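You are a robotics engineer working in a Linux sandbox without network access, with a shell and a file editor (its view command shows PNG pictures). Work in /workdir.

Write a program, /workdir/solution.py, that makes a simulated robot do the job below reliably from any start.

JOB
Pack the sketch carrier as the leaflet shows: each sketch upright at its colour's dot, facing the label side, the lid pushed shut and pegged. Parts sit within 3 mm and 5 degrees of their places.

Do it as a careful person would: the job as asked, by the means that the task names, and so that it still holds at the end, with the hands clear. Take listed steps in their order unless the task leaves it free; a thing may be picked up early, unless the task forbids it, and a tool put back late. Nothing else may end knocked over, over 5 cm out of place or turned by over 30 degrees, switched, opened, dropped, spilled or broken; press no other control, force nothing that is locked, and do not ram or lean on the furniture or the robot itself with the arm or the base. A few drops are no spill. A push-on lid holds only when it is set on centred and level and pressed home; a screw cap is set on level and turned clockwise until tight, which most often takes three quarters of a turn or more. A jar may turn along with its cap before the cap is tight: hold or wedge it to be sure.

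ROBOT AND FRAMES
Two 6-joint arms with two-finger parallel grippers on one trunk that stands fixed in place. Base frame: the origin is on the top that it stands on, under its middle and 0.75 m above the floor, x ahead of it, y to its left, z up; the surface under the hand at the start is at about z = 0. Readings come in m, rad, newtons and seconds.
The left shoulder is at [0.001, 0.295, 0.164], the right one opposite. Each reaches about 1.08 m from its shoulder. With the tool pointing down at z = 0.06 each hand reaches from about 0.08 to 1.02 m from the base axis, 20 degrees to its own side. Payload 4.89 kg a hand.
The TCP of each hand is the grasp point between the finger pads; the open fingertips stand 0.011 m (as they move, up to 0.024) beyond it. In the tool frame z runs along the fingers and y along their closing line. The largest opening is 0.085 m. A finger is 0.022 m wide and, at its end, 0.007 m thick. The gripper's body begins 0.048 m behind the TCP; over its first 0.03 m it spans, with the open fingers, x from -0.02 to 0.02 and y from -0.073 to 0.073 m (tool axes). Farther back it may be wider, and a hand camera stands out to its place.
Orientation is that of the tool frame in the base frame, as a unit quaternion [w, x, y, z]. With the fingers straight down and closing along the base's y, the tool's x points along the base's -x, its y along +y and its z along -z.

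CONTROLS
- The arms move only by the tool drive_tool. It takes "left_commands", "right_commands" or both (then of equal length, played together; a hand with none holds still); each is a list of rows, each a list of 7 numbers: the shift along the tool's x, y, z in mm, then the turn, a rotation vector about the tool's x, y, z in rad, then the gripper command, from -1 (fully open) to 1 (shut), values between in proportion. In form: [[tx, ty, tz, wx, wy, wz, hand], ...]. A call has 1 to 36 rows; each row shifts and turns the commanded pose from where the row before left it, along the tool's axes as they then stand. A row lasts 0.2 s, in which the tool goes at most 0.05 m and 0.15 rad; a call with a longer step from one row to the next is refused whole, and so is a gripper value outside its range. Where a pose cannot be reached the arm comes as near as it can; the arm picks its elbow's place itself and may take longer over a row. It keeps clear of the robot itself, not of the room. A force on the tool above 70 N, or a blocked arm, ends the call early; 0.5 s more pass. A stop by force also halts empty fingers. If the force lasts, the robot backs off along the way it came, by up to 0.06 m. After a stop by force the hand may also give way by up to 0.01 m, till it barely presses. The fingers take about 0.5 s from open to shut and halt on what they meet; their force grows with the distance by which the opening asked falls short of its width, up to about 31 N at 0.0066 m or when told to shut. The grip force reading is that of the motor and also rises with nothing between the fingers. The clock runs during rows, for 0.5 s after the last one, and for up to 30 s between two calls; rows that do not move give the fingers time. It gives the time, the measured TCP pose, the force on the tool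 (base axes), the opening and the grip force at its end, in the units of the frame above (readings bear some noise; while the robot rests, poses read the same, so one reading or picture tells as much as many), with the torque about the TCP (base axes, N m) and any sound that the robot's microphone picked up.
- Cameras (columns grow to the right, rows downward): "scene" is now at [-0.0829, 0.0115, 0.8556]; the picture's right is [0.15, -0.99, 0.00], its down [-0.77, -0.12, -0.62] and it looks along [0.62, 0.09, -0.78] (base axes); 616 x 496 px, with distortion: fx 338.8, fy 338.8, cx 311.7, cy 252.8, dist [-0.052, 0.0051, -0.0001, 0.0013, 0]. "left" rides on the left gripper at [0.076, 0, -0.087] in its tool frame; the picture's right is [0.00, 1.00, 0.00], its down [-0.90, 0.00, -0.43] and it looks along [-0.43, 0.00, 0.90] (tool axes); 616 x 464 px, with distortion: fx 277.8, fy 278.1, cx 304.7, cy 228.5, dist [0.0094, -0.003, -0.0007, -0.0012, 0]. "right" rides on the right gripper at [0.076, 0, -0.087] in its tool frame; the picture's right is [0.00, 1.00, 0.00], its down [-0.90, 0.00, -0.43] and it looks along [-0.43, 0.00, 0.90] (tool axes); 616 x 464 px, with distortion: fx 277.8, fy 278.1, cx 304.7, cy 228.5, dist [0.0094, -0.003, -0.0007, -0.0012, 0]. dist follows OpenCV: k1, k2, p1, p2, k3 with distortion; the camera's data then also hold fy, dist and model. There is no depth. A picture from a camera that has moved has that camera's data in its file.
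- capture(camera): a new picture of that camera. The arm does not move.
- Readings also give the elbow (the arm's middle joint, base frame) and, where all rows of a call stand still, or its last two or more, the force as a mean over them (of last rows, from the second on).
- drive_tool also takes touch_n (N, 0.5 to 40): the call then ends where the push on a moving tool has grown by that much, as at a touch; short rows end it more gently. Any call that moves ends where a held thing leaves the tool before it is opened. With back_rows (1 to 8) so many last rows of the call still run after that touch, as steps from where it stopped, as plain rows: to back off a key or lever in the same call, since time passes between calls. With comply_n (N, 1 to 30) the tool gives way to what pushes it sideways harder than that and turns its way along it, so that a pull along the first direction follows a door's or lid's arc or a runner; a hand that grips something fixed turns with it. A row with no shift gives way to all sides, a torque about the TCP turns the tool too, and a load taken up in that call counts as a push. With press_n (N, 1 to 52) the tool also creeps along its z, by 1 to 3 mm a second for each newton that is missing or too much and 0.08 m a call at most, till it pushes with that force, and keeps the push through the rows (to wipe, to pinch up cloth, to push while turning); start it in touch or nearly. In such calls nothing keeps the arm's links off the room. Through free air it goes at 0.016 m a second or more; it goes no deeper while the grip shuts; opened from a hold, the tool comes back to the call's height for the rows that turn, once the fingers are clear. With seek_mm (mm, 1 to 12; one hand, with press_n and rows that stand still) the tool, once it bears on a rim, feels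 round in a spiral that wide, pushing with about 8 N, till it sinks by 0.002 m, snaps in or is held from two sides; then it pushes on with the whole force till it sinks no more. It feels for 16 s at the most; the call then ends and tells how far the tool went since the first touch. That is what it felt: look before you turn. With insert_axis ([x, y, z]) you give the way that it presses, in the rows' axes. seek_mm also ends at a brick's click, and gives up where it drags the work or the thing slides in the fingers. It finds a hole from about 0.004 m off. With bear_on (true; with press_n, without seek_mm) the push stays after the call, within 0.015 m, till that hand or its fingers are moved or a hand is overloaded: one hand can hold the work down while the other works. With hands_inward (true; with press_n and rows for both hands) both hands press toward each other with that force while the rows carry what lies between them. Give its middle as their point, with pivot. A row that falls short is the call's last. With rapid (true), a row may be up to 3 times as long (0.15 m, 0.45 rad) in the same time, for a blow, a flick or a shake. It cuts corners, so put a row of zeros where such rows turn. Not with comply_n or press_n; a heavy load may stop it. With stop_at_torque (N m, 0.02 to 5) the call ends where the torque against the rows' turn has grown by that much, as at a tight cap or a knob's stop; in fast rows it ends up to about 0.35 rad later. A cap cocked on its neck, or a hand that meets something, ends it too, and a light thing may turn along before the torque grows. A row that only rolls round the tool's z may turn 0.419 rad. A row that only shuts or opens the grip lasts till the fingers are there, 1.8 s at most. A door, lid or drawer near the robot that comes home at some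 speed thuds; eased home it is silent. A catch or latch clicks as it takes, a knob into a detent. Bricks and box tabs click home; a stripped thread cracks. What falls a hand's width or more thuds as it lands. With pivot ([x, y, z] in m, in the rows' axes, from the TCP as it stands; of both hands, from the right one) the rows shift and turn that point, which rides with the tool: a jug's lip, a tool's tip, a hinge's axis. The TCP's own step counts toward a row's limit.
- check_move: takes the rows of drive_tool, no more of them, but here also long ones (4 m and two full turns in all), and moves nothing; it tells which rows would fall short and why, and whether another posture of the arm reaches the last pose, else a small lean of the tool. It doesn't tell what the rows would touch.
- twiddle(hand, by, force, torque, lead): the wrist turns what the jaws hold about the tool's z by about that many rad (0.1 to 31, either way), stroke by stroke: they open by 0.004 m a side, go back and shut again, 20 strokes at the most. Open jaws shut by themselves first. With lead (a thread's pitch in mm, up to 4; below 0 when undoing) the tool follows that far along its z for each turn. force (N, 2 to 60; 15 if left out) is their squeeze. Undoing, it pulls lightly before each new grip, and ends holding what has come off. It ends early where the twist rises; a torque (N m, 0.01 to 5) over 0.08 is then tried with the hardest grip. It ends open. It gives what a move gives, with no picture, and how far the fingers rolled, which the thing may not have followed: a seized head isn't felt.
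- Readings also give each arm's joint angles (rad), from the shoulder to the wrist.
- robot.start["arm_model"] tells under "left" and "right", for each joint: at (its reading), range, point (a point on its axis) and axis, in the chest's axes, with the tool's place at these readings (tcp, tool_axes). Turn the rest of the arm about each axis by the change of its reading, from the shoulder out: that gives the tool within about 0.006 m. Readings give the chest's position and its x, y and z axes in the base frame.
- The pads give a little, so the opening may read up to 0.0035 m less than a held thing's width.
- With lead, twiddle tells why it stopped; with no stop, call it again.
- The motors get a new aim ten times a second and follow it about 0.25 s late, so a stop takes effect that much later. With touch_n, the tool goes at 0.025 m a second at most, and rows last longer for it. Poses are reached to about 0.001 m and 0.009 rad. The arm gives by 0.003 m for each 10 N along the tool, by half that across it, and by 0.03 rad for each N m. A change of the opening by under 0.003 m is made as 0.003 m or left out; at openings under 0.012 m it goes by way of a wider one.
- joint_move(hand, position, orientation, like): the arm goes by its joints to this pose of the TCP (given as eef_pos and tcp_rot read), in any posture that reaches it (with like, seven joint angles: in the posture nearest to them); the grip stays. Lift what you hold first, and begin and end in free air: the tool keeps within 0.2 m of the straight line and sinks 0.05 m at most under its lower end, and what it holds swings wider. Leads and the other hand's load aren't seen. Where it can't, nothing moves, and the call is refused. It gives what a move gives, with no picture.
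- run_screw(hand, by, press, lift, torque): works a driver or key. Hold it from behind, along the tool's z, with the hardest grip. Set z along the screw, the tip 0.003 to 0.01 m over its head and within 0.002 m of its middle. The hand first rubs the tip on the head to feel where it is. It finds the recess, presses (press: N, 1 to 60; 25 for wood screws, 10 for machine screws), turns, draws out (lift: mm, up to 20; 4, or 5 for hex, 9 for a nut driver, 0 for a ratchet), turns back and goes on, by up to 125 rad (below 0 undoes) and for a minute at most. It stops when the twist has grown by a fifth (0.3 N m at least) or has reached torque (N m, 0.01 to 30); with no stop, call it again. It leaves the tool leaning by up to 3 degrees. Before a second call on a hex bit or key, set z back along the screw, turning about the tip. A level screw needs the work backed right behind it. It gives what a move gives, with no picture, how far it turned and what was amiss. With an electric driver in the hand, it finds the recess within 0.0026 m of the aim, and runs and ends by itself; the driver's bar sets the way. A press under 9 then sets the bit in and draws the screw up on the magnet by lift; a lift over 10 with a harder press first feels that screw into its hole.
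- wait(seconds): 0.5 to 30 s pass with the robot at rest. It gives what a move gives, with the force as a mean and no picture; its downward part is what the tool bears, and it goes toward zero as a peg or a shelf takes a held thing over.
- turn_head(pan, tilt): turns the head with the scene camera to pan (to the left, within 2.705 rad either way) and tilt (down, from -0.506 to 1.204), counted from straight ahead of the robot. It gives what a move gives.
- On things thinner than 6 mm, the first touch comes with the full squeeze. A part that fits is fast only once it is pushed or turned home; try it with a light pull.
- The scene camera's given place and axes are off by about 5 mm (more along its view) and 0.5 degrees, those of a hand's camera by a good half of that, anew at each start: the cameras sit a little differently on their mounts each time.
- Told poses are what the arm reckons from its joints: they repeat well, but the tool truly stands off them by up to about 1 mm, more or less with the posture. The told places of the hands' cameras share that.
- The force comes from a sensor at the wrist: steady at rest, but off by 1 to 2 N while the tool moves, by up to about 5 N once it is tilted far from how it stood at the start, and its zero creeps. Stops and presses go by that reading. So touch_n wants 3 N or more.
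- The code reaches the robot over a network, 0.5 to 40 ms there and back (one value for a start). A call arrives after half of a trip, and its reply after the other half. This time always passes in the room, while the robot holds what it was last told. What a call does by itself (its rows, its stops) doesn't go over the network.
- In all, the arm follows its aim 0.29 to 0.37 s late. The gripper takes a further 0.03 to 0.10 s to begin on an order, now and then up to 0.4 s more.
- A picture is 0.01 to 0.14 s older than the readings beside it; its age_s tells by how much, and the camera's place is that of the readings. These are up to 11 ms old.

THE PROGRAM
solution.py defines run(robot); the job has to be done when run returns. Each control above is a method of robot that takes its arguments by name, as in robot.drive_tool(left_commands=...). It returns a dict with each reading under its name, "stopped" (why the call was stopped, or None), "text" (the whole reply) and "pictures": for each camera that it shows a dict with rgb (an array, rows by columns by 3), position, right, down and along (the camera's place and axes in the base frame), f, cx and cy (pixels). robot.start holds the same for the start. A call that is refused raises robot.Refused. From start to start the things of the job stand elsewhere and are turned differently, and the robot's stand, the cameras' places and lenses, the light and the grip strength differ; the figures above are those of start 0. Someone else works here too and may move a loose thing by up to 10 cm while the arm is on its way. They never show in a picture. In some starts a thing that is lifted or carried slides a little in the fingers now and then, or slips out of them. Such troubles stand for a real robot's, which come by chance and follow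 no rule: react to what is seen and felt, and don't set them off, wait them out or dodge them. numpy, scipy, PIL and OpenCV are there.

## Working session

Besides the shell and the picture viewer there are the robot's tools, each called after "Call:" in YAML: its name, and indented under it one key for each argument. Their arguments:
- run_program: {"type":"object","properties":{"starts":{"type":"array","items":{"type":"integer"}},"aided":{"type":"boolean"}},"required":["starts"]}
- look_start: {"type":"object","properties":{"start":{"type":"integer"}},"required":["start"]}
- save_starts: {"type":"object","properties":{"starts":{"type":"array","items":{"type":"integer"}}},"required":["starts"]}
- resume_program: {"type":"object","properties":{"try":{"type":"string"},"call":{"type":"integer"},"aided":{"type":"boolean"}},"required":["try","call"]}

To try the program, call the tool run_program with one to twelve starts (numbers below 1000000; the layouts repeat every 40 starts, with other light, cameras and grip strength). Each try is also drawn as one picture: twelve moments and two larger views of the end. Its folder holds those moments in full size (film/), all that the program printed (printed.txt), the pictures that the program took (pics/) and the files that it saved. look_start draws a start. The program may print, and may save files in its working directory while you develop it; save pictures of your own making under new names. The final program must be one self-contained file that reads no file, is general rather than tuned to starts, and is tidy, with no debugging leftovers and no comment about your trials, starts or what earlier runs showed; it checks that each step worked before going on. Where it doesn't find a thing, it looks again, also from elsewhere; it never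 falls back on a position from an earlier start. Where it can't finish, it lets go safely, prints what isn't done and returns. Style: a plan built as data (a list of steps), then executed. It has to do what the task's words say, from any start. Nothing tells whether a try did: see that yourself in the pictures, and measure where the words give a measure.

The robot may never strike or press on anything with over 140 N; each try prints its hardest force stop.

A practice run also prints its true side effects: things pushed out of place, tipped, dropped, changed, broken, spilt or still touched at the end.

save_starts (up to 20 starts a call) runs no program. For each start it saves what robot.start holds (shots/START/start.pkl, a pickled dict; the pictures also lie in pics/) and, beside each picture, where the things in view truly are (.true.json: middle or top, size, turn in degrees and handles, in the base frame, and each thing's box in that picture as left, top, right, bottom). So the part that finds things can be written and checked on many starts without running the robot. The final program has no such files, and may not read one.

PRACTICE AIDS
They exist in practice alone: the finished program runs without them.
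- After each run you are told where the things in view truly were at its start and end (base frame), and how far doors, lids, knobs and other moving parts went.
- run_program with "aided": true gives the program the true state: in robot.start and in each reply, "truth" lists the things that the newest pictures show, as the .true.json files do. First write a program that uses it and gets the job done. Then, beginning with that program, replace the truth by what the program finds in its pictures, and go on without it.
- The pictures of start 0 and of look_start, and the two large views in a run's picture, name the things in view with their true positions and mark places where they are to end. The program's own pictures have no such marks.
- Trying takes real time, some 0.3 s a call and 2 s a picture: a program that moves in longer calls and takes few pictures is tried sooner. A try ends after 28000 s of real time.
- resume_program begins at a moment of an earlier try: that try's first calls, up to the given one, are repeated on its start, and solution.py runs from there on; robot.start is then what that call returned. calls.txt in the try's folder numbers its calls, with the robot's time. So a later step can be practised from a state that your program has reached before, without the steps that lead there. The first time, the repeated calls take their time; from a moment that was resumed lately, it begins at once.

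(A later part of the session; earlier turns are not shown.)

View /workdir/dev/m.png

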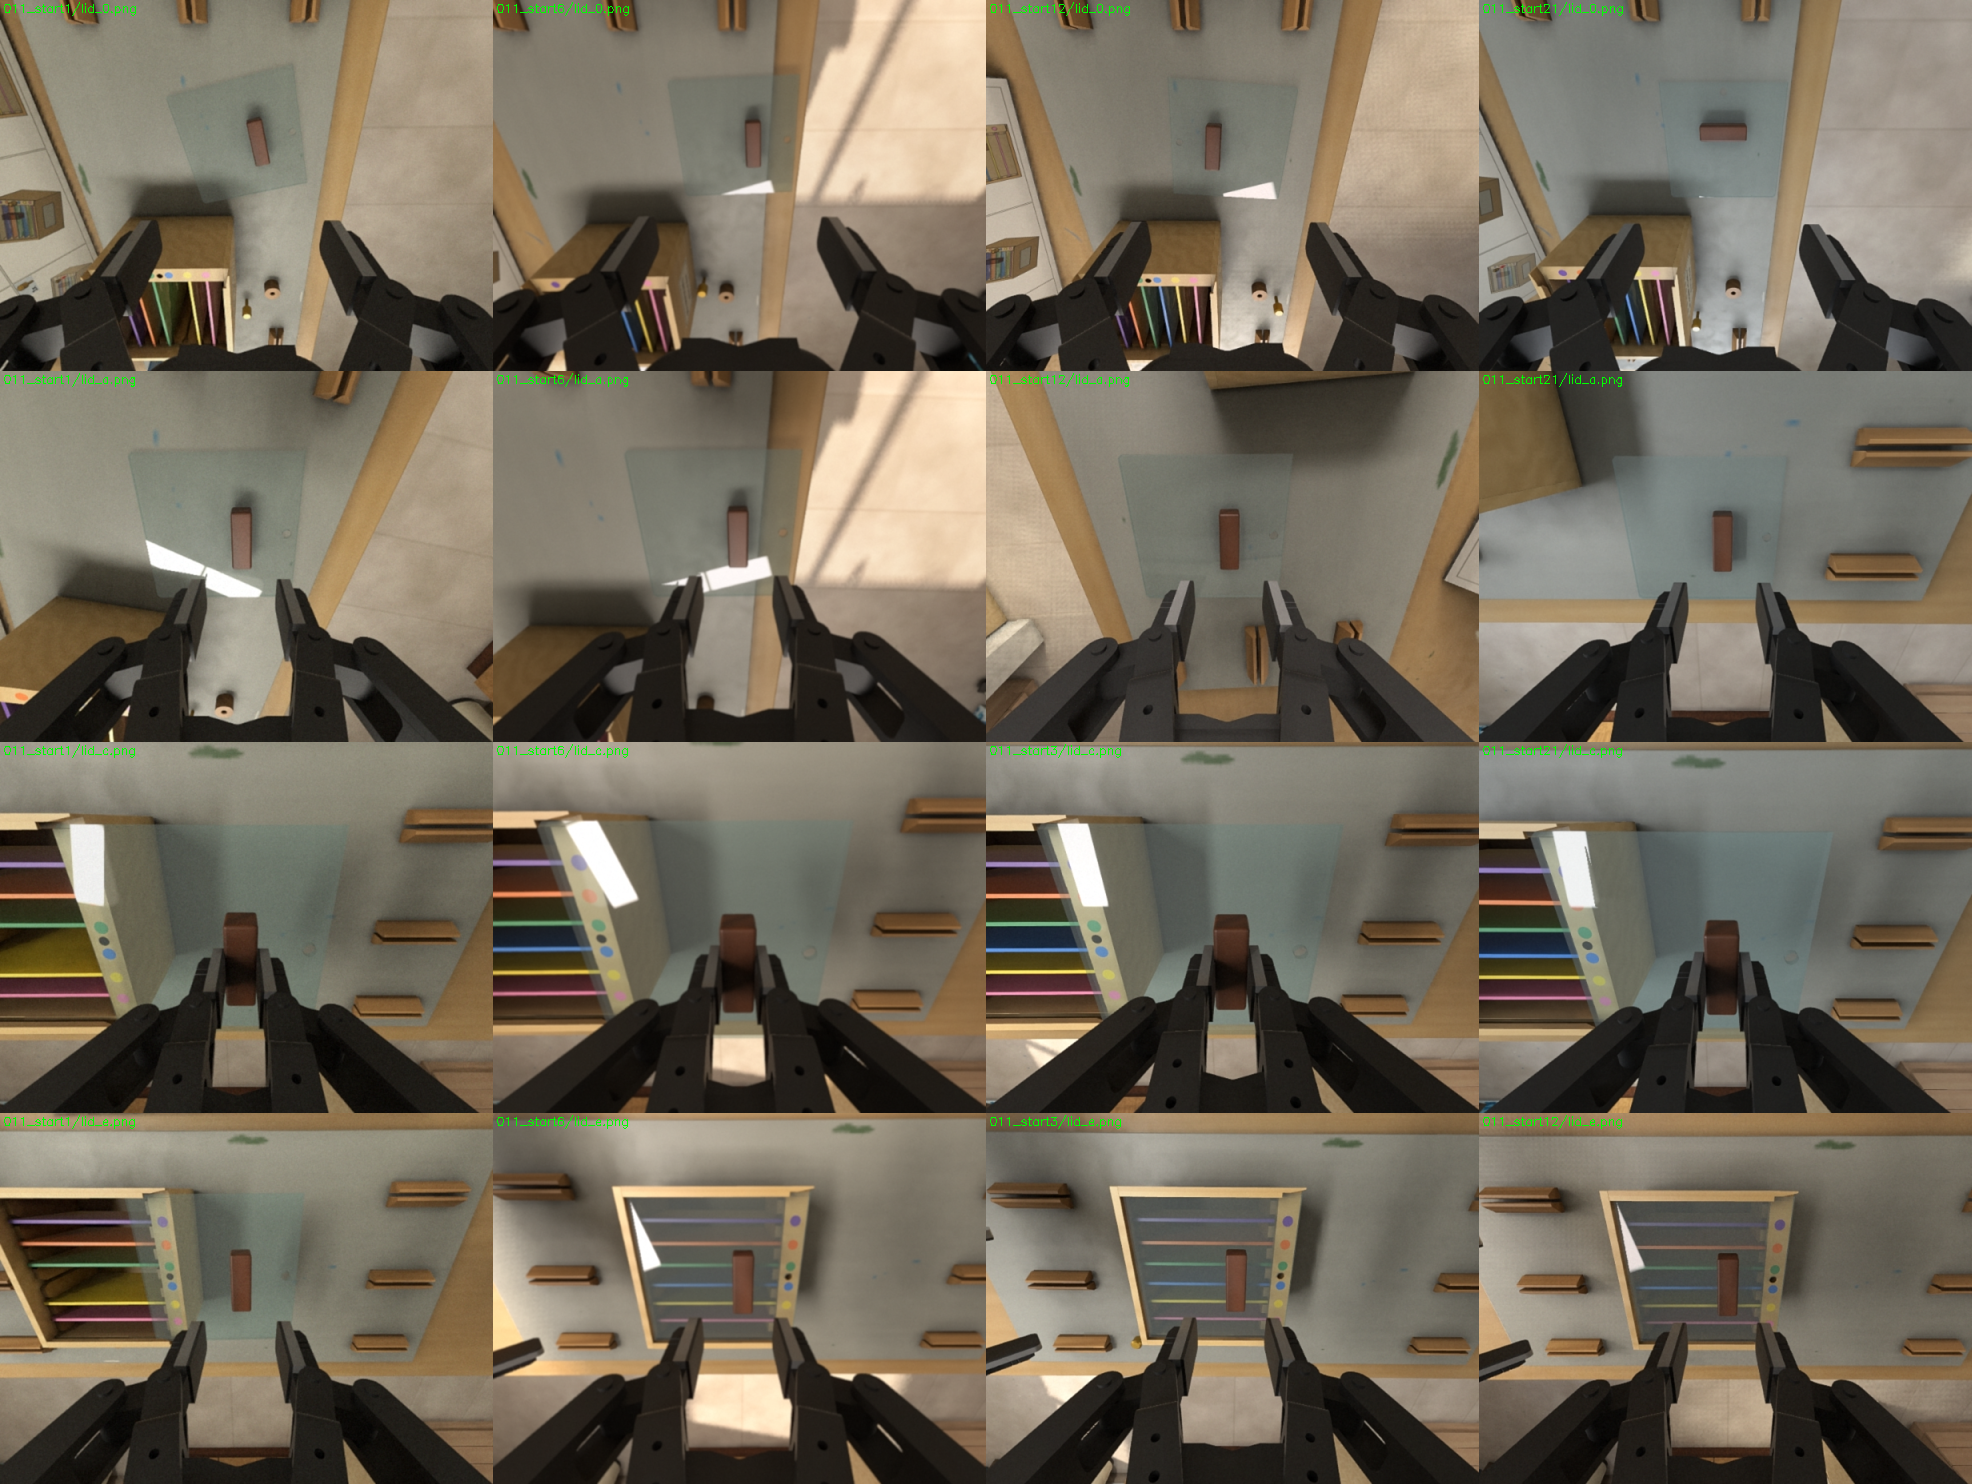

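```bash
cd /workdir; cat src/a_head.py src/b_view.py
```

```text
"""Packs six sketches into their carrier, slides the lid shut and pegs it."""
import itertools
from collections import namedtuple

import cv2
import numpy as np
from scipy.optimize import least_squares
from scipy.spatial.transform import Rotation

# Sizes of the parts, in metres. Places on the carrier are in its own frame:
# the origin is under its middle, x points to the label, y to the rail with the dots.
BOARD_Z = 0.011
RIM_Z = 0.120
RAIL_Z = 0.1105
CARRIER_HALF = 0.076
DOT_Y = 0.0665
DOT_RADIUS = 0.0043
SLOT_Y = -0.0065
SEAT_Z = 0.017
HOLE_Y = 0.0655
SKETCH_LENGTH, SKETCH_HEIGHT, SKETCH_THICKNESS = 0.125, 0.090, 0.003
STAND_TOP_Z = 0.031

# A paint is a list of (lowest hue, highest hue, least saturation), hues in degrees.
# slot: place along the carrier; tint: log ratio of the dot's colour to that of the wood.
Colour = namedtuple("Colour", "slot tint paint")
COLOURS = {
    "pink": Colour(0.050, (0.12, -0.22, 0.41), [(315, 361, 0.22)]),
    "yellow": Colour(0.030, (0.14, 0.21, -0.52), [(39, 72, 0.64), (49, 72, 0.42)]),
    "blue": Colour(0.010, (-1.12, -0.29, 0.58), [(195, 235, 0.26)]),
    "green": Colour(-0.010, (-0.96, -0.12, -0.16), [(88, 165, 0.24)]),
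    "orange": Colour(-0.030, (0.12, -0.33, -0.82), [(13, 26, 0.67), (14, 22.5, 0.5)]),
    "purple": Colour(-0.050, (-0.54, -0.71, 0.35), [(245, 312, 0.24)]),
}

UP = np.array([0.0, 0.0, 1.0])
FINGERS_DOWN = np.diag([-1.0, 1.0, -1.0])


# ---------------------------------------------------------------- geometry

def about(axis, degrees):
    return Rotation.from_euler(axis, degrees, degrees=True).as_matrix()


def turned(vector):
    return Rotation.from_rotvec(vector).as_matrix()


def turn_of(matrix):
    return Rotation.from_matrix(matrix).as_rotvec()


def unit(vector):
    return vector / np.linalg.norm(vector, axis=-1, keepdims=True)


def wrapped(degrees):
    return (degrees + 180.0) % 360.0 - 180.0


def heading(vector):
    return np.degrees(np.arctan2(vector[1], vector[0]))


class Pose:
    """A frame: its origin and its axes (columns) in the parent frame."""

    def __init__(self, origin, axes=np.eye(3)):
        self.origin = np.array(origin, float)
        self.axes = np.array(axes, float)

    def __mul__(self, other):
        return Pose(self.point(other.origin), self.axes @ other.axes)

    def point(self, points):
        return np.asarray(points, float) @ self.axes.T + self.origin

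    def inverse(self):
        return Pose(-self.origin @ self.axes, self.axes.T)

    def shifted(self, vector):
        return Pose(self.origin + vector, self.axes)

    def raised(self, height):
        return self.shifted(UP * height)

    def at_height(self, z):
        return self.raised(z - self.origin[2])

    def nudged(self, change):
        """Shifted and turned along and about its own axes."""
        return self * Pose(change[:3], turned(change[3:]))

    @property
    def yaw(self):
        return heading(self.axes[:, 0])


def flat_pose(x, y, yaw, z=0.0):
    return Pose([x, y, z], about("z", yaw))


# ---------------------------------------------------------------- pictures

class View:
    """A picture with its camera; mount corrects the camera's told pose."""

    def __init__(self, picture, mount=np.zeros(6)):
        self.rgb = np.asarray(picture["rgb"], np.float32)
        axes = np.array([picture["right"], picture["down"], picture["along"]], float).T
        self.told = Pose(picture["position"], Rotation.from_matrix(axes).as_matrix())
        self.pose = self.told.nudged(mount)
        self.focal = np.array([picture["f"], picture.get("fy", picture["f"])])
        self.centre = np.array([picture["cx"], picture["cy"]])
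        self.dist = np.array(picture.get("dist", np.zeros(5)), float)

    def project(self, points):
        local = self.pose.inverse().point(points)
        depth = np.maximum(local[..., 2], 1e-3)
        x, y = np.clip(local[..., 0] / depth, -3, 3), np.clip(local[..., 1] / depth, -3, 3)
        k1, k2, p1, p2, k3 = self.dist
        r = x * x + y * y
        gain = 1 + r * (k1 + r * (k2 + r * k3))
        bent = np.stack([x * gain + 2 * p1 * x * y + p2 * (r + 2 * x * x),
                         y * gain + 2 * p2 * x * y + p1 * (r + 2 * y * y)], -1)
        return bent * self.focal + self.centre

    def rays(self, pixels):
        bent = (np.asarray(pixels, float).reshape(-1, 1, 2) - self.centre) / self.focal
        straight = cv2.undistortPoints(bent, np.eye(3), self.dist).reshape(-1, 2)
        return unit(np.c_[straight, np.ones(len(straight))]) @ self.pose.axes.T

    def onto(self, pixels, z):
        """Where the pixels' rays meet the level plane at height z."""
        rays = self.rays(pixels)
        reach = (z - self.pose.origin[2]) / np.minimum(rays[:, 2], -1e-3)
        return self.pose.origin + rays * reach[:, None]

    def inside(self, pixels, margin=2):
        size = np.array(self.rgb.shape[1::-1])
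        return np.all((pixels >= margin) & (pixels <= size - 1 - margin), -1)

    def sample(self, pixels, image=None):
        """Values at a two-dimensional array of pixel places."""
        return cv2.remap(self.rgb if image is None else image, pixels.astype(np.float32), None, cv2.INTER_LINEAR)

    def patch(self, frame, half_x, half_y, step):
        """The picture laid onto a frame's x-y plane, and the point that each cell shows."""
        xs, ys = np.arange(-half_x, half_x + step / 2, step), np.arange(-half_y, half_y + step / 2, step)
        grid = np.meshgrid(xs, ys)
        points = frame.point(np.stack([*grid, np.zeros_like(grid[0])], -1))
        return self.sample(self.project(points)), points

    def painted(self, paint):
        """Which pixels have one of a paint's colours."""
        hue, saturation, value = cv2.split(cv2.cvtColor(cv2.GaussianBlur(self.rgb, (0, 0), 0.7), cv2.COLOR_RGB2HSV))
        return np.any([(hue >= low) & (hue <= high) & (saturation >= least) for low, high, least in paint], 0) & (value > 35)


def logged(rgb):
    return np.log(np.asarray(rgb, np.float32) + 8)


def ring(inner, outer):
    span = np.arange(-int(outer), int(outer) + 1)
    distance = np.hypot(*np.meshgrid(span, span))
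    kernel = ((distance >= inner) & (distance <= outer)).astype(np.float32)
    return kernel / kernel.sum()


def peaks(score, least, count, spacing=5):
    """Rows and columns of the highest local maxima."""
    top = (score >= cv2.dilate(score, np.ones((spacing, spacing)))) & (score > least)
    places = np.argwhere(top)
    return places[np.argsort(-score[top])[:count]]


def blobs(mask, least, bridge=3):
    """The convex outline and the pixel count of each patch of a mask, the largest first."""
    joined = cv2.morphologyEx(mask.astype(np.uint8), cv2.MORPH_CLOSE, np.ones((bridge, bridge)))
    joined = cv2.morphologyEx(joined, cv2.MORPH_OPEN, np.ones((2, 2)), anchor=(0, 0))
    contours, _ = cv2.findContours(joined, cv2.RETR_EXTERNAL, cv2.CHAIN_APPROX_SIMPLE)
    found = [(cv2.convexHull(contour)[:, 0].astype(np.float32), cv2.contourArea(contour)) for contour in contours]
    return sorted((blob for blob in found if blob[1] >= least), key=lambda blob: -blob[1])


def largest_quad(outline):
    corners = cv2.approxPolyDP(outline, 0.006 * cv2.arcLength(outline, True), True)[:, 0]
    quads = [np.array(quad) for quad in itertools.combinations(corners, 4)]
    return max(quads, key=cv2.contourArea) if quads else None


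def rectangle_poses(view, quad, half_x, half_y):
    """The poses in which a rectangle would look like the quad."""
    model = np.array([[-half_x, -half_y, 0], [half_x, -half_y, 0], [half_x, half_y, 0], [-half_x, half_y, 0]])
    rays = view.rays(quad) @ view.pose.axes
    poses = []
    for first in (0, 1):
        seen = np.roll(rays[:, :2] / rays[:, 2:], first, 0)
        _, turns, shifts, _ = cv2.solvePnPGeneric(model, seen, np.eye(3), None, flags=cv2.SOLVEPNP_IPPE)
        for turn, shift in zip(turns, shifts):
            if np.isfinite(turn).all() and np.isfinite(shift).all():
                pose = view.pose * Pose(shift.ravel(), turned(turn.ravel()))
                poses.append((np.abs(view.project(pose.point(model)) - np.roll(quad, first, 0)).max(), pose))
    return sorted(poses, key=lambda entry: entry[0])


def box_edges(half, eye, spacing, centre=(0, 0, 0)):
    """Points on those edges of a box that show from eye, and the edges' directions; all in its frame."""
    half, eye = np.array(half), eye - centre
    points, directions = [], []
    for along in range(3):
        across = [axis for axis in range(3) if axis != along]
        count = int(2 * half[along] / spacing)
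        for signs in itertools.product((-1, 1), repeat=2):
            if count >= 2 and np.any(eye[across] * signs > half[across]):
                edge = np.zeros((count, 3))
                edge[:, across] = half[across] * signs
                edge[:, along] = ((np.arange(count) + 0.5) * 2 / count - 1) * half[along]
                points.append(edge + centre)
                directions.append(np.tile(np.eye(3)[along], (count, 1)))
    return np.concatenate(points), np.concatenate(directions)


def edge_strengths(view, pose, edges, offsets):
    """How sharply the picture changes across each edge point, at offsets (pixels) to either side."""
    points, directions = edges
    at = view.project(pose.point(points))
    along = unit(view.project(pose.point(points + 0.001 * directions)) - at + 1e-9)
    across = along[:, ::-1] * [1, -1]
    places = at[:, None] + across[:, None] * offsets[:, None]
    change = sum(view.sample(places + (slide * along + 0.7 * across)[:, None])
                 - view.sample(places + (slide * along - 0.7 * across)[:, None]) for slide in (-1.2, 0, 1.2))
    return at, across, np.linalg.norm(change, axis=2) / 3 * view.inside(at, 4)[:, None]


def fit_edges(view, pose, edges_from, freedom, reaches=(4, 2.5, 1.5), faint=12.0):
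    """Moves a pose till its model's edges lie on the picture's; also tells what share of them shows.

    freedom is how far the pose may be off along and about its own axes.
    """
    freedom = np.array(freedom, float)
    for reach in reaches:
        edges = edges_from(pose.inverse().point(view.pose.origin))
        offsets = np.arange(-reach - 0.5, reach + 0.6, 0.5)
        at, across, strength = edge_strengths(view, pose, edges, offsets)
        left, middle, right = strength[:, :-2], strength[:, 1:-1], strength[:, 2:]
        ridge = np.minimum(middle / faint, 1 + middle / faint / 20) * (middle >= left) * (middle >= right)
        best = (np.arange(len(at)), np.argmax(ridge * np.exp(-0.5 * (offsets[1:-1] / reach) ** 2), 1))
        bend = np.minimum(left[best] - 2 * middle[best] + right[best], -1e-6)
        found = offsets[1:-1][best[1]] + np.clip(0.25 * (left[best] - right[best]) / bend, -0.5, 0.5)
        weight = np.minimum(ridge[best], 1) ** 2

        def misses(change):
            moved = view.project(pose.nudged(change * freedom).point(edges[0])) - at
            return np.r_[weight * (np.sum(moved * across, 1) - found), 0.3 * change]

        pose = pose.nudged(least_squares(misses, np.zeros(6), loss="cauchy", f_scale=0.2 * reach, max_nfev=12).x * freedom)
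    strength = edge_strengths(view, pose, edges, np.array([-1.5, 0, 1.5]))[2]
    sharp = strength[:, 1] - np.minimum(strength[:, 0], strength[:, 2])
    return pose, np.mean(np.clip(2 * sharp / faint, 0, 1) * (strength[:, 1] >= 0.8 * strength.max(1)))
```

```bash
cd /workdir; cat src/c_carrier.py src/d_sketch.py src/g_arm.py
```

```text
# ---------------------------------------------------------------- finding the carrier

def dot_place(name):
    return np.array([COLOURS[name].slot, DOT_Y, RAIL_Z])


def dot_row(view, middle, reach):
    """The carrier's rough pose, from the best row of coloured dots within reach of middle."""
    step = 0.001
    image, points = view.patch(Pose([middle[0], middle[1], RAIL_Z]), reach, reach, step)
    image = logged(image)
    contrast = cv2.filter2D(image, -1, ring(0, 2.5)) - cv2.filter2D(image, -1, ring(5.5, 7.5))
    scores, spots = {}, {}
    for name, colour in COLOURS.items():
        tint = np.array(colour.tint, np.float32)
        amount = contrast @ tint / (tint @ tint)
        rest = np.linalg.norm(contrast - amount[..., None] * tint, axis=2) / np.linalg.norm(tint)
        match = np.minimum(amount, 1) - rest
        spots[name] = [points[tuple(place)] for place in peaks(match, 0.15, 12)]
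        scores[name] = np.clip(cv2.dilate(match, np.ones((3, 3))) / 0.5, 0, 1)
    best, best_score = None, 2.6
    for first, second in itertools.combinations(COLOURS, 2):
        apart = COLOURS[first].slot - COLOURS[second].slot
        for a, b in itertools.product(spots[first], spots[second]):
            if abs(np.linalg.norm(a - b) - apart) > 0.0015 + 0.03 * apart:
                continue
            axes = about("z", heading(a - b))
            pose = Pose((a + b - axes @ (dot_place(first) + dot_place(second))) / 2, axes)
            cells = np.round((pose.point([dot_place(name) for name in COLOURS]) - points[0, 0]) / step).astype(int)
            if cells[:, :2].min() < 0 or cells[:, :2].max() >= len(image):
                continue
            score = sum(scores[name][cell[1], cell[0]] for name, cell in zip(COLOURS, cells)) + apart
            if score > best_score:
                best, best_score = pose, score
    return best


def disc_centre(view, frame, radius, tint):
    """The middle of a disc of the given tint near the frame's origin, or None if it is not whole."""
    step = 0.00025
    image, points = view.patch(frame, radius + 0.005, radius + 0.005, step)
    centre = frame.origin
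    for _ in range(4):
        distance = np.linalg.norm(points - centre, axis=2)
        around = np.median(image[(distance > radius + 0.0012) & (distance < radius + 0.0028)], 0)
        within = np.median(image[distance < radius * 0.6], 0)
        change, seen = within - around, logged(within) - logged(around)
        if np.linalg.norm(change) < 12 or unit(seen) @ unit(np.array(tint)) < 0.7:
            return None
        share = (image - around) @ change / (change @ change)
        stray = np.linalg.norm(image - around - share[..., None] * change, axis=2) / np.linalg.norm(change)
        weight = np.clip((share - 0.3) / 0.4, 0, 1) * (distance < radius + 0.0012) * (stray < 0.6)
        if weight.sum() < 10:
            return None
        centre = np.tensordot(weight, points, 2) / weight.sum()
        if np.linalg.norm(centre - frame.origin) > 0.003:
            return None
    size = np.sqrt(weight.sum() / np.pi) * step
    return centre if abs(size / radius - 1) < 0.12 else None


def dot_pixels(view, rough, hidden=()):
    """The pixel at the middle of each dot that shows whole."""
    found = {}
    for name, colour in COLOURS.items():
        centre = disc_centre(view, rough * Pose(dot_place(name)), DOT_RADIUS, colour.tint)
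        if centre is not None and name not in hidden:
            found[name] = view.project(centre)
    return found


def fit_carrier(view, dots):
    """The carrier's pose from its dots' pixels; a dot that is off the row is left out."""
    dots = dict(dots)
    while len(dots) >= 3:
        slots = np.array([COLOURS[name].slot for name in dots])
        points = view.onto(list(dots.values()), RAIL_Z)
        along, middle = np.polyfit(slots, points, 1)
        misses = np.linalg.norm(points - middle - slots[:, None] * along, axis=1)
        if misses.max() < 0.0003 + 0.001 * np.linalg.norm(middle - view.pose.origin):
            axes = about("z", heading(along))
            return Pose(points.mean(0) - axes @ [slots.mean(), DOT_Y, RAIL_Z], axes)
        del dots[list(dots)[misses.argmax()]]
    return None


def find_dots(view, middle, reach, hidden=()):
    rough = dot_row(view, middle, reach)
    return {} if rough is None else dot_pixels(view, rough, hidden)


def fit_mount(sightings, carrier):
    """How a hand's camera truly sits, from pictures of the dots taken in several poses."""
    spread = np.array([0.003] * 3 + [0.005] * 3)

    def misses(values):
        pose = flat_pose(*values[6:])
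        out = [0.15 * values[:6] / spread]
        for view, dots in sightings:
            view.pose = view.told.nudged(values[:6])
            seen = view.project(pose.point([dot_place(name) for name in dots]))
            out.append((seen - list(dots.values())).ravel() * 0.3)
        return np.concatenate(out)

    start = np.r_[np.zeros(6), carrier.origin[:2], carrier.yaw]
    fit = least_squares(misses, start, x_scale=np.r_[spread, 0.003, 0.003, 0.3], loss="soft_l1", f_scale=0.3)
    return fit.x[:6], flat_pose(*fit.x[6:]), np.abs(fit.fun[6:]).max() / 0.3


# ---------------------------------------------------------------- finding the sketches
# A sketch's frame has its origin in its middle, x out of the painted face and z to the picture's top.

SKETCH_HALF = np.array([SKETCH_THICKNESS, SKETCH_LENGTH, SKETCH_HEIGHT]) / 2


def sketch_edges(eye):
    return box_edges(SKETCH_HALF, eye, 0.005)


def edges_above_stand(eye):
    points, directions = sketch_edges(eye)
    shown = (np.abs(points[:, 1]) > 0.042) | (points[:, 2] > 0)
    return points[shown], directions[shown]


def sketch_quads(view, name, bridge):
    for outline, area in blobs(view.painted(COLOURS[name].paint), 120, bridge)[:8]:
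        quad = largest_quad(outline)
        if quad is not None and cv2.contourArea(quad) > 0.75 * area and area > 0.5 * cv2.contourArea(outline):
            yield quad


def facing_camera(view, origin, normal, top):
    normal = normal * np.sign(normal @ (view.pose.origin - origin))
    return Pose(origin, np.c_[normal, np.cross(top, normal), top])


def loose_guesses(view, quad):
    """The poses, in any attitude near the table, in which a sketch would fill the quad."""
    size = cv2.arcLength(quad, True) / 4
    for miss, face in rectangle_poses(view, quad, SKETCH_HALF[1], SKETCH_HALF[2])[:3]:
        distance = np.linalg.norm(face.origin - view.pose.origin)
        if miss < 1.5 + 0.1 * size and abs(face.origin[2] - 0.06) < 0.07 + 0.12 * distance:
            yield facing_camera(view, face.origin, face.axes[:, 2], face.axes[:, 1] * np.sign(face.axes[2, 1] + 1e-9))


def standing_guesses(view, quad):
    """The poses of a sketch that stands on the board with a side of the quad as its top edge."""
    corners = view.onto(quad, BOARD_Z + SKETCH_HEIGHT)
    for a, b in zip(corners, np.roll(corners, 1, 0)):
        if abs(np.linalg.norm(a - b) - SKETCH_LENGTH) < 0.025:
            pose = facing_camera(view, (a + b) / 2 - UP * SKETCH_HALF[2], unit(np.cross(a - b, UP)), UP)
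            if pose.axes[:, 0] @ (corners.mean(0) - a) > 0:
                yield pose


def spot_sketch(view, name):
    """Rough poses of the patches in a picture from afar that could be this sketch."""
    spots = []
    for quad in sketch_quads(view, name, 5):
        guess = next(loose_guesses(view, quad), None)
        if guess is not None:
            standing = next(standing_guesses(view, quad), None) if guess.axes[2, 2] > 0.5 else None
            spots.append(standing or Pose(view.onto(quad.mean(0), 0.025)[0], guess.axes))
    return spots


def find_sketch(view, name, near):
    """The pose of a sketch that shows from close by, x toward the camera; or None."""
    starts = []
    for quad in itertools.chain(sketch_quads(view, name, 5), sketch_quads(view, name, 17)):
        starts += [(pose, edges_above_stand, [0.005, 0.005, 0.0001, 0.001, 0.03, 0.05], 0.08)
                   for pose in standing_guesses(view, quad)]
        starts += [(pose, sketch_edges, [0.005] * 3 + [0.1] * 3, 0.0) for pose in loose_guesses(view, quad)]
    mask = view.painted(COLOURS[name].paint).astype(np.float32)
    best, best_score = None, 0.62
    for guess, edges, freedom, credit in starts:
        if np.linalg.norm(guess.origin - near) > 0.16:
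            continue
        for depth in (0, -SKETCH_THICKNESS):
            pose, share = fit_edges(view, guess.nudged([depth, 0, 0, 0, 0, 0]), edges, freedom, (7, 4, 2.5, 1.5))
            if share + credit > best_score and view.sample(face_pixels(view, pose), mask).mean() > 0.3:
                best, best_score = pose, share + credit
    return best


def face_pixels(view, sketch):
    """Where the face that the camera sees lies in the picture, as a grid with the frame's top first."""
    side = np.sign(sketch.inverse().point(view.pose.origin)[0])
    across, down = np.meshgrid(np.arange(-0.056, 0.057, 0.002), np.arange(-0.04, 0.041, 0.002))
    return view.project(sketch.point(np.stack([np.full_like(down, side * SKETCH_HALF[0]), side * across, -down], -1)))


def is_painted(view, sketch):
    image = logged(view.sample(face_pixels(view, sketch))[:26])
    detail = cv2.GaussianBlur(image, (0, 0), 1) - cv2.GaussianBlur(image, (0, 0), 4)
    return np.percentile(np.abs(detail).max(2), 80) > 0.045


def step_place(rows, change):
    """The row, finer than the samples, at which a change peaks."""
    i = int(np.clip(np.argmax(change), 1, len(change) - 2))
    bend = min(change[i - 1] - 2 * change[i] + change[i + 1], -1e-6)
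    return rows[i] + (rows[1] - rows[0]) * np.clip(0.5 * (change[i - 1] - change[i + 1]) / bend, -1, 1)


def held_corners(view, sketch):
    """The picture rows of a held sketch's near bottom, near top and far top corner; None where unclear.

    The hand's camera looks along the sketch, which shows as a strip down the picture.
    """
    side = np.sign(sketch.inverse().point(view.pose.origin)[1])
    path = SKETCH_HALF * [[0, side, -1], [0, side, 1], [0, 0.45 * side, 1], [0, -0.65 * side, 1], [0, -side, 1]]
    bottom, top, inner, beyond, far = view.project(sketch.point(path))
    rows = np.arange(8, len(view.rgb) - 8, 0.5)
    marks = np.array([bottom, top, far])
    columns = np.interp(rows, marks[:, 1], marks[:, 0])

    def strip(offset):
        places = np.stack([columns[:, None] + offset + [-0.6, 0, 0.6], np.tile(rows[:, None], 3)], -1)
        return view.sample(places).mean(1)

    def contrast(offset, half_width):
        middle = strip(offset)
        return np.minimum(*(np.linalg.norm(middle - strip(offset + sign * half_width), axis=1) for sign in (-1, 1)))

    def first_step(colours, start, direction, least):
        change = np.linalg.norm(np.roll(colours, 2, 0) - np.roll(colours, -2, 0), axis=1)
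        order = np.flatnonzero((rows - start) * direction >= 0)[::direction]
        hits = order[change[order] > least]
        if len(hits) == 0 or not 8 < hits[0] < len(rows) - 8:
            return None
        span = np.arange(hits[0] - direction, hits[0] + 7 * direction, direction)
        return step_place(rows[span], change[span])

    def best_offset(low, high, half_width):
        band = (rows >= low) & (rows <= high)
        return max(np.arange(-3, 3.1, 0.5), key=lambda offset: contrast(offset, half_width)[band].mean() - 0.3 * abs(offset))

    near = strip(best_offset(top[1] + 10, inner[1], 6.5))
    near_top = first_step(near, inner[1], -1, 18)
    near_bottom = None
    if near_top is not None:
        near = strip(best_offset(near_top - 14, near_top - 5, 5))
        near_bottom = first_step(near, near_top - 4, -1, 16)
    offset = best_offset(beyond[1] + 5, beyond[1] + 15, 5)
    shows = contrast(offset, 5)
    start = np.searchsorted(rows, beyond[1] + 5)
    level = np.median(shows[start:start + 20])
    ends = start + 20 + np.flatnonzero(shows[start + 20:] < 0.35 * level)
    far_top = None
    if level > 10 and len(ends):
        span = np.arange(ends[0] - 6, min(ends[0] + 4, len(rows) - 2))
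        far_top = step_place(rows[span], np.linalg.norm(strip(offset)[span - 2] - strip(offset)[span + 2], axis=1))
    return near_bottom, near_top, far_top


def held_sketch(view, expected):
    """The pose of a sketch between the fingers, which may have slid or turned in its own plane."""
    side = np.sign(expected.inverse().point(view.pose.origin)[1])
    corners = SKETCH_HALF * [[0, side, -1], [0, side, 1], [0, -side, 1]]
    rows = np.array([np.nan if row is None else row for row in held_corners(view, expected)])
    seen = np.isfinite(rows)
    at_grip = Pose([0, 0, SKETCH_HALF[2] - 0.008])

    def moved(values):
        return expected * at_grip.nudged([0, values[0], values[1], values[2], 0, 0]) * at_grip.inverse()

    def misses(values):
        return np.r_[view.project(moved(values).point(corners))[seen, 1] - rows[seen], 0.3 * values / [0.002, 0.005, 0.015]]

    fit = least_squares(misses, np.zeros(3), x_scale=[0.001, 0.001, 0.01])
    return moved(fit.x), seen


# ---------------------------------------------------------------- the arms

class Arm:
    """An arm's kinematics, to tell beforehand whether it can follow a way."""

    def __init__(self, reply, side):
        model = reply["arm_model"][side]
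        chest = Pose(reply["chest position"], np.array(reply["chest axes"]).T)
        self.used = np.array([low < high for low, high in model["range"]])
        self.rest = np.array(model["at"])[self.used]
        self.limits = np.array(model["range"])[self.used]
        self.points = chest.point(model["point"])[self.used]
        self.axes = unit(np.array(model["axis"])[self.used] @ chest.axes.T)
        self.tool = chest * Pose(model["tcp"], Rotation.from_matrix(np.array(model["tool_axes"]).T).as_matrix())

    def posture(self, joints):
        """The tool's pose, and a point on and the direction of each joint's axis."""
        carried, points, axes = Pose(np.zeros(3)), [], []
        for point, axis, turn in zip(self.points, self.axes, turned(self.axes * (joints - self.rest)[:, None])):
            points.append(carried.point(point))
            axes.append(carried.axes @ axis)
            carried = carried * Pose(point - turn @ point, turn)
        return carried * self.tool, np.array(points), np.array(axes)

    def solve(self, pose, joints):
        """The joint angles for a pose near the given ones, or None."""
        for _ in range(10):
            tool, points, axes = self.posture(joints)
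            miss = np.r_[pose.origin - tool.origin, turn_of(pose.axes @ tool.axes.T)]
            if np.abs(miss).max() < 0.001:
                within = (joints > self.limits[:, 0] + 0.04) & (joints < self.limits[:, 1] - 0.04)
                return joints if within.all() else None
            slopes = np.c_[np.cross(axes, tool.origin - points), axes].T
            joints = joints + slopes.T @ np.linalg.solve(slopes @ slopes.T + 1e-5 * np.eye(6), miss)
        return None

    def links(self, joints):
        """Points along the upper arm, the forearm and the wrist."""
        _, points, axes = self.posture(joints)
        elbow = points[2] + axes[1] * (axes[1] @ (points[1] - points[2]))
        chain = [points[1], elbow, *points[2:]]
        return np.concatenate([np.linspace(a, b, 12) for a, b in zip(chain, chain[1:])])
```

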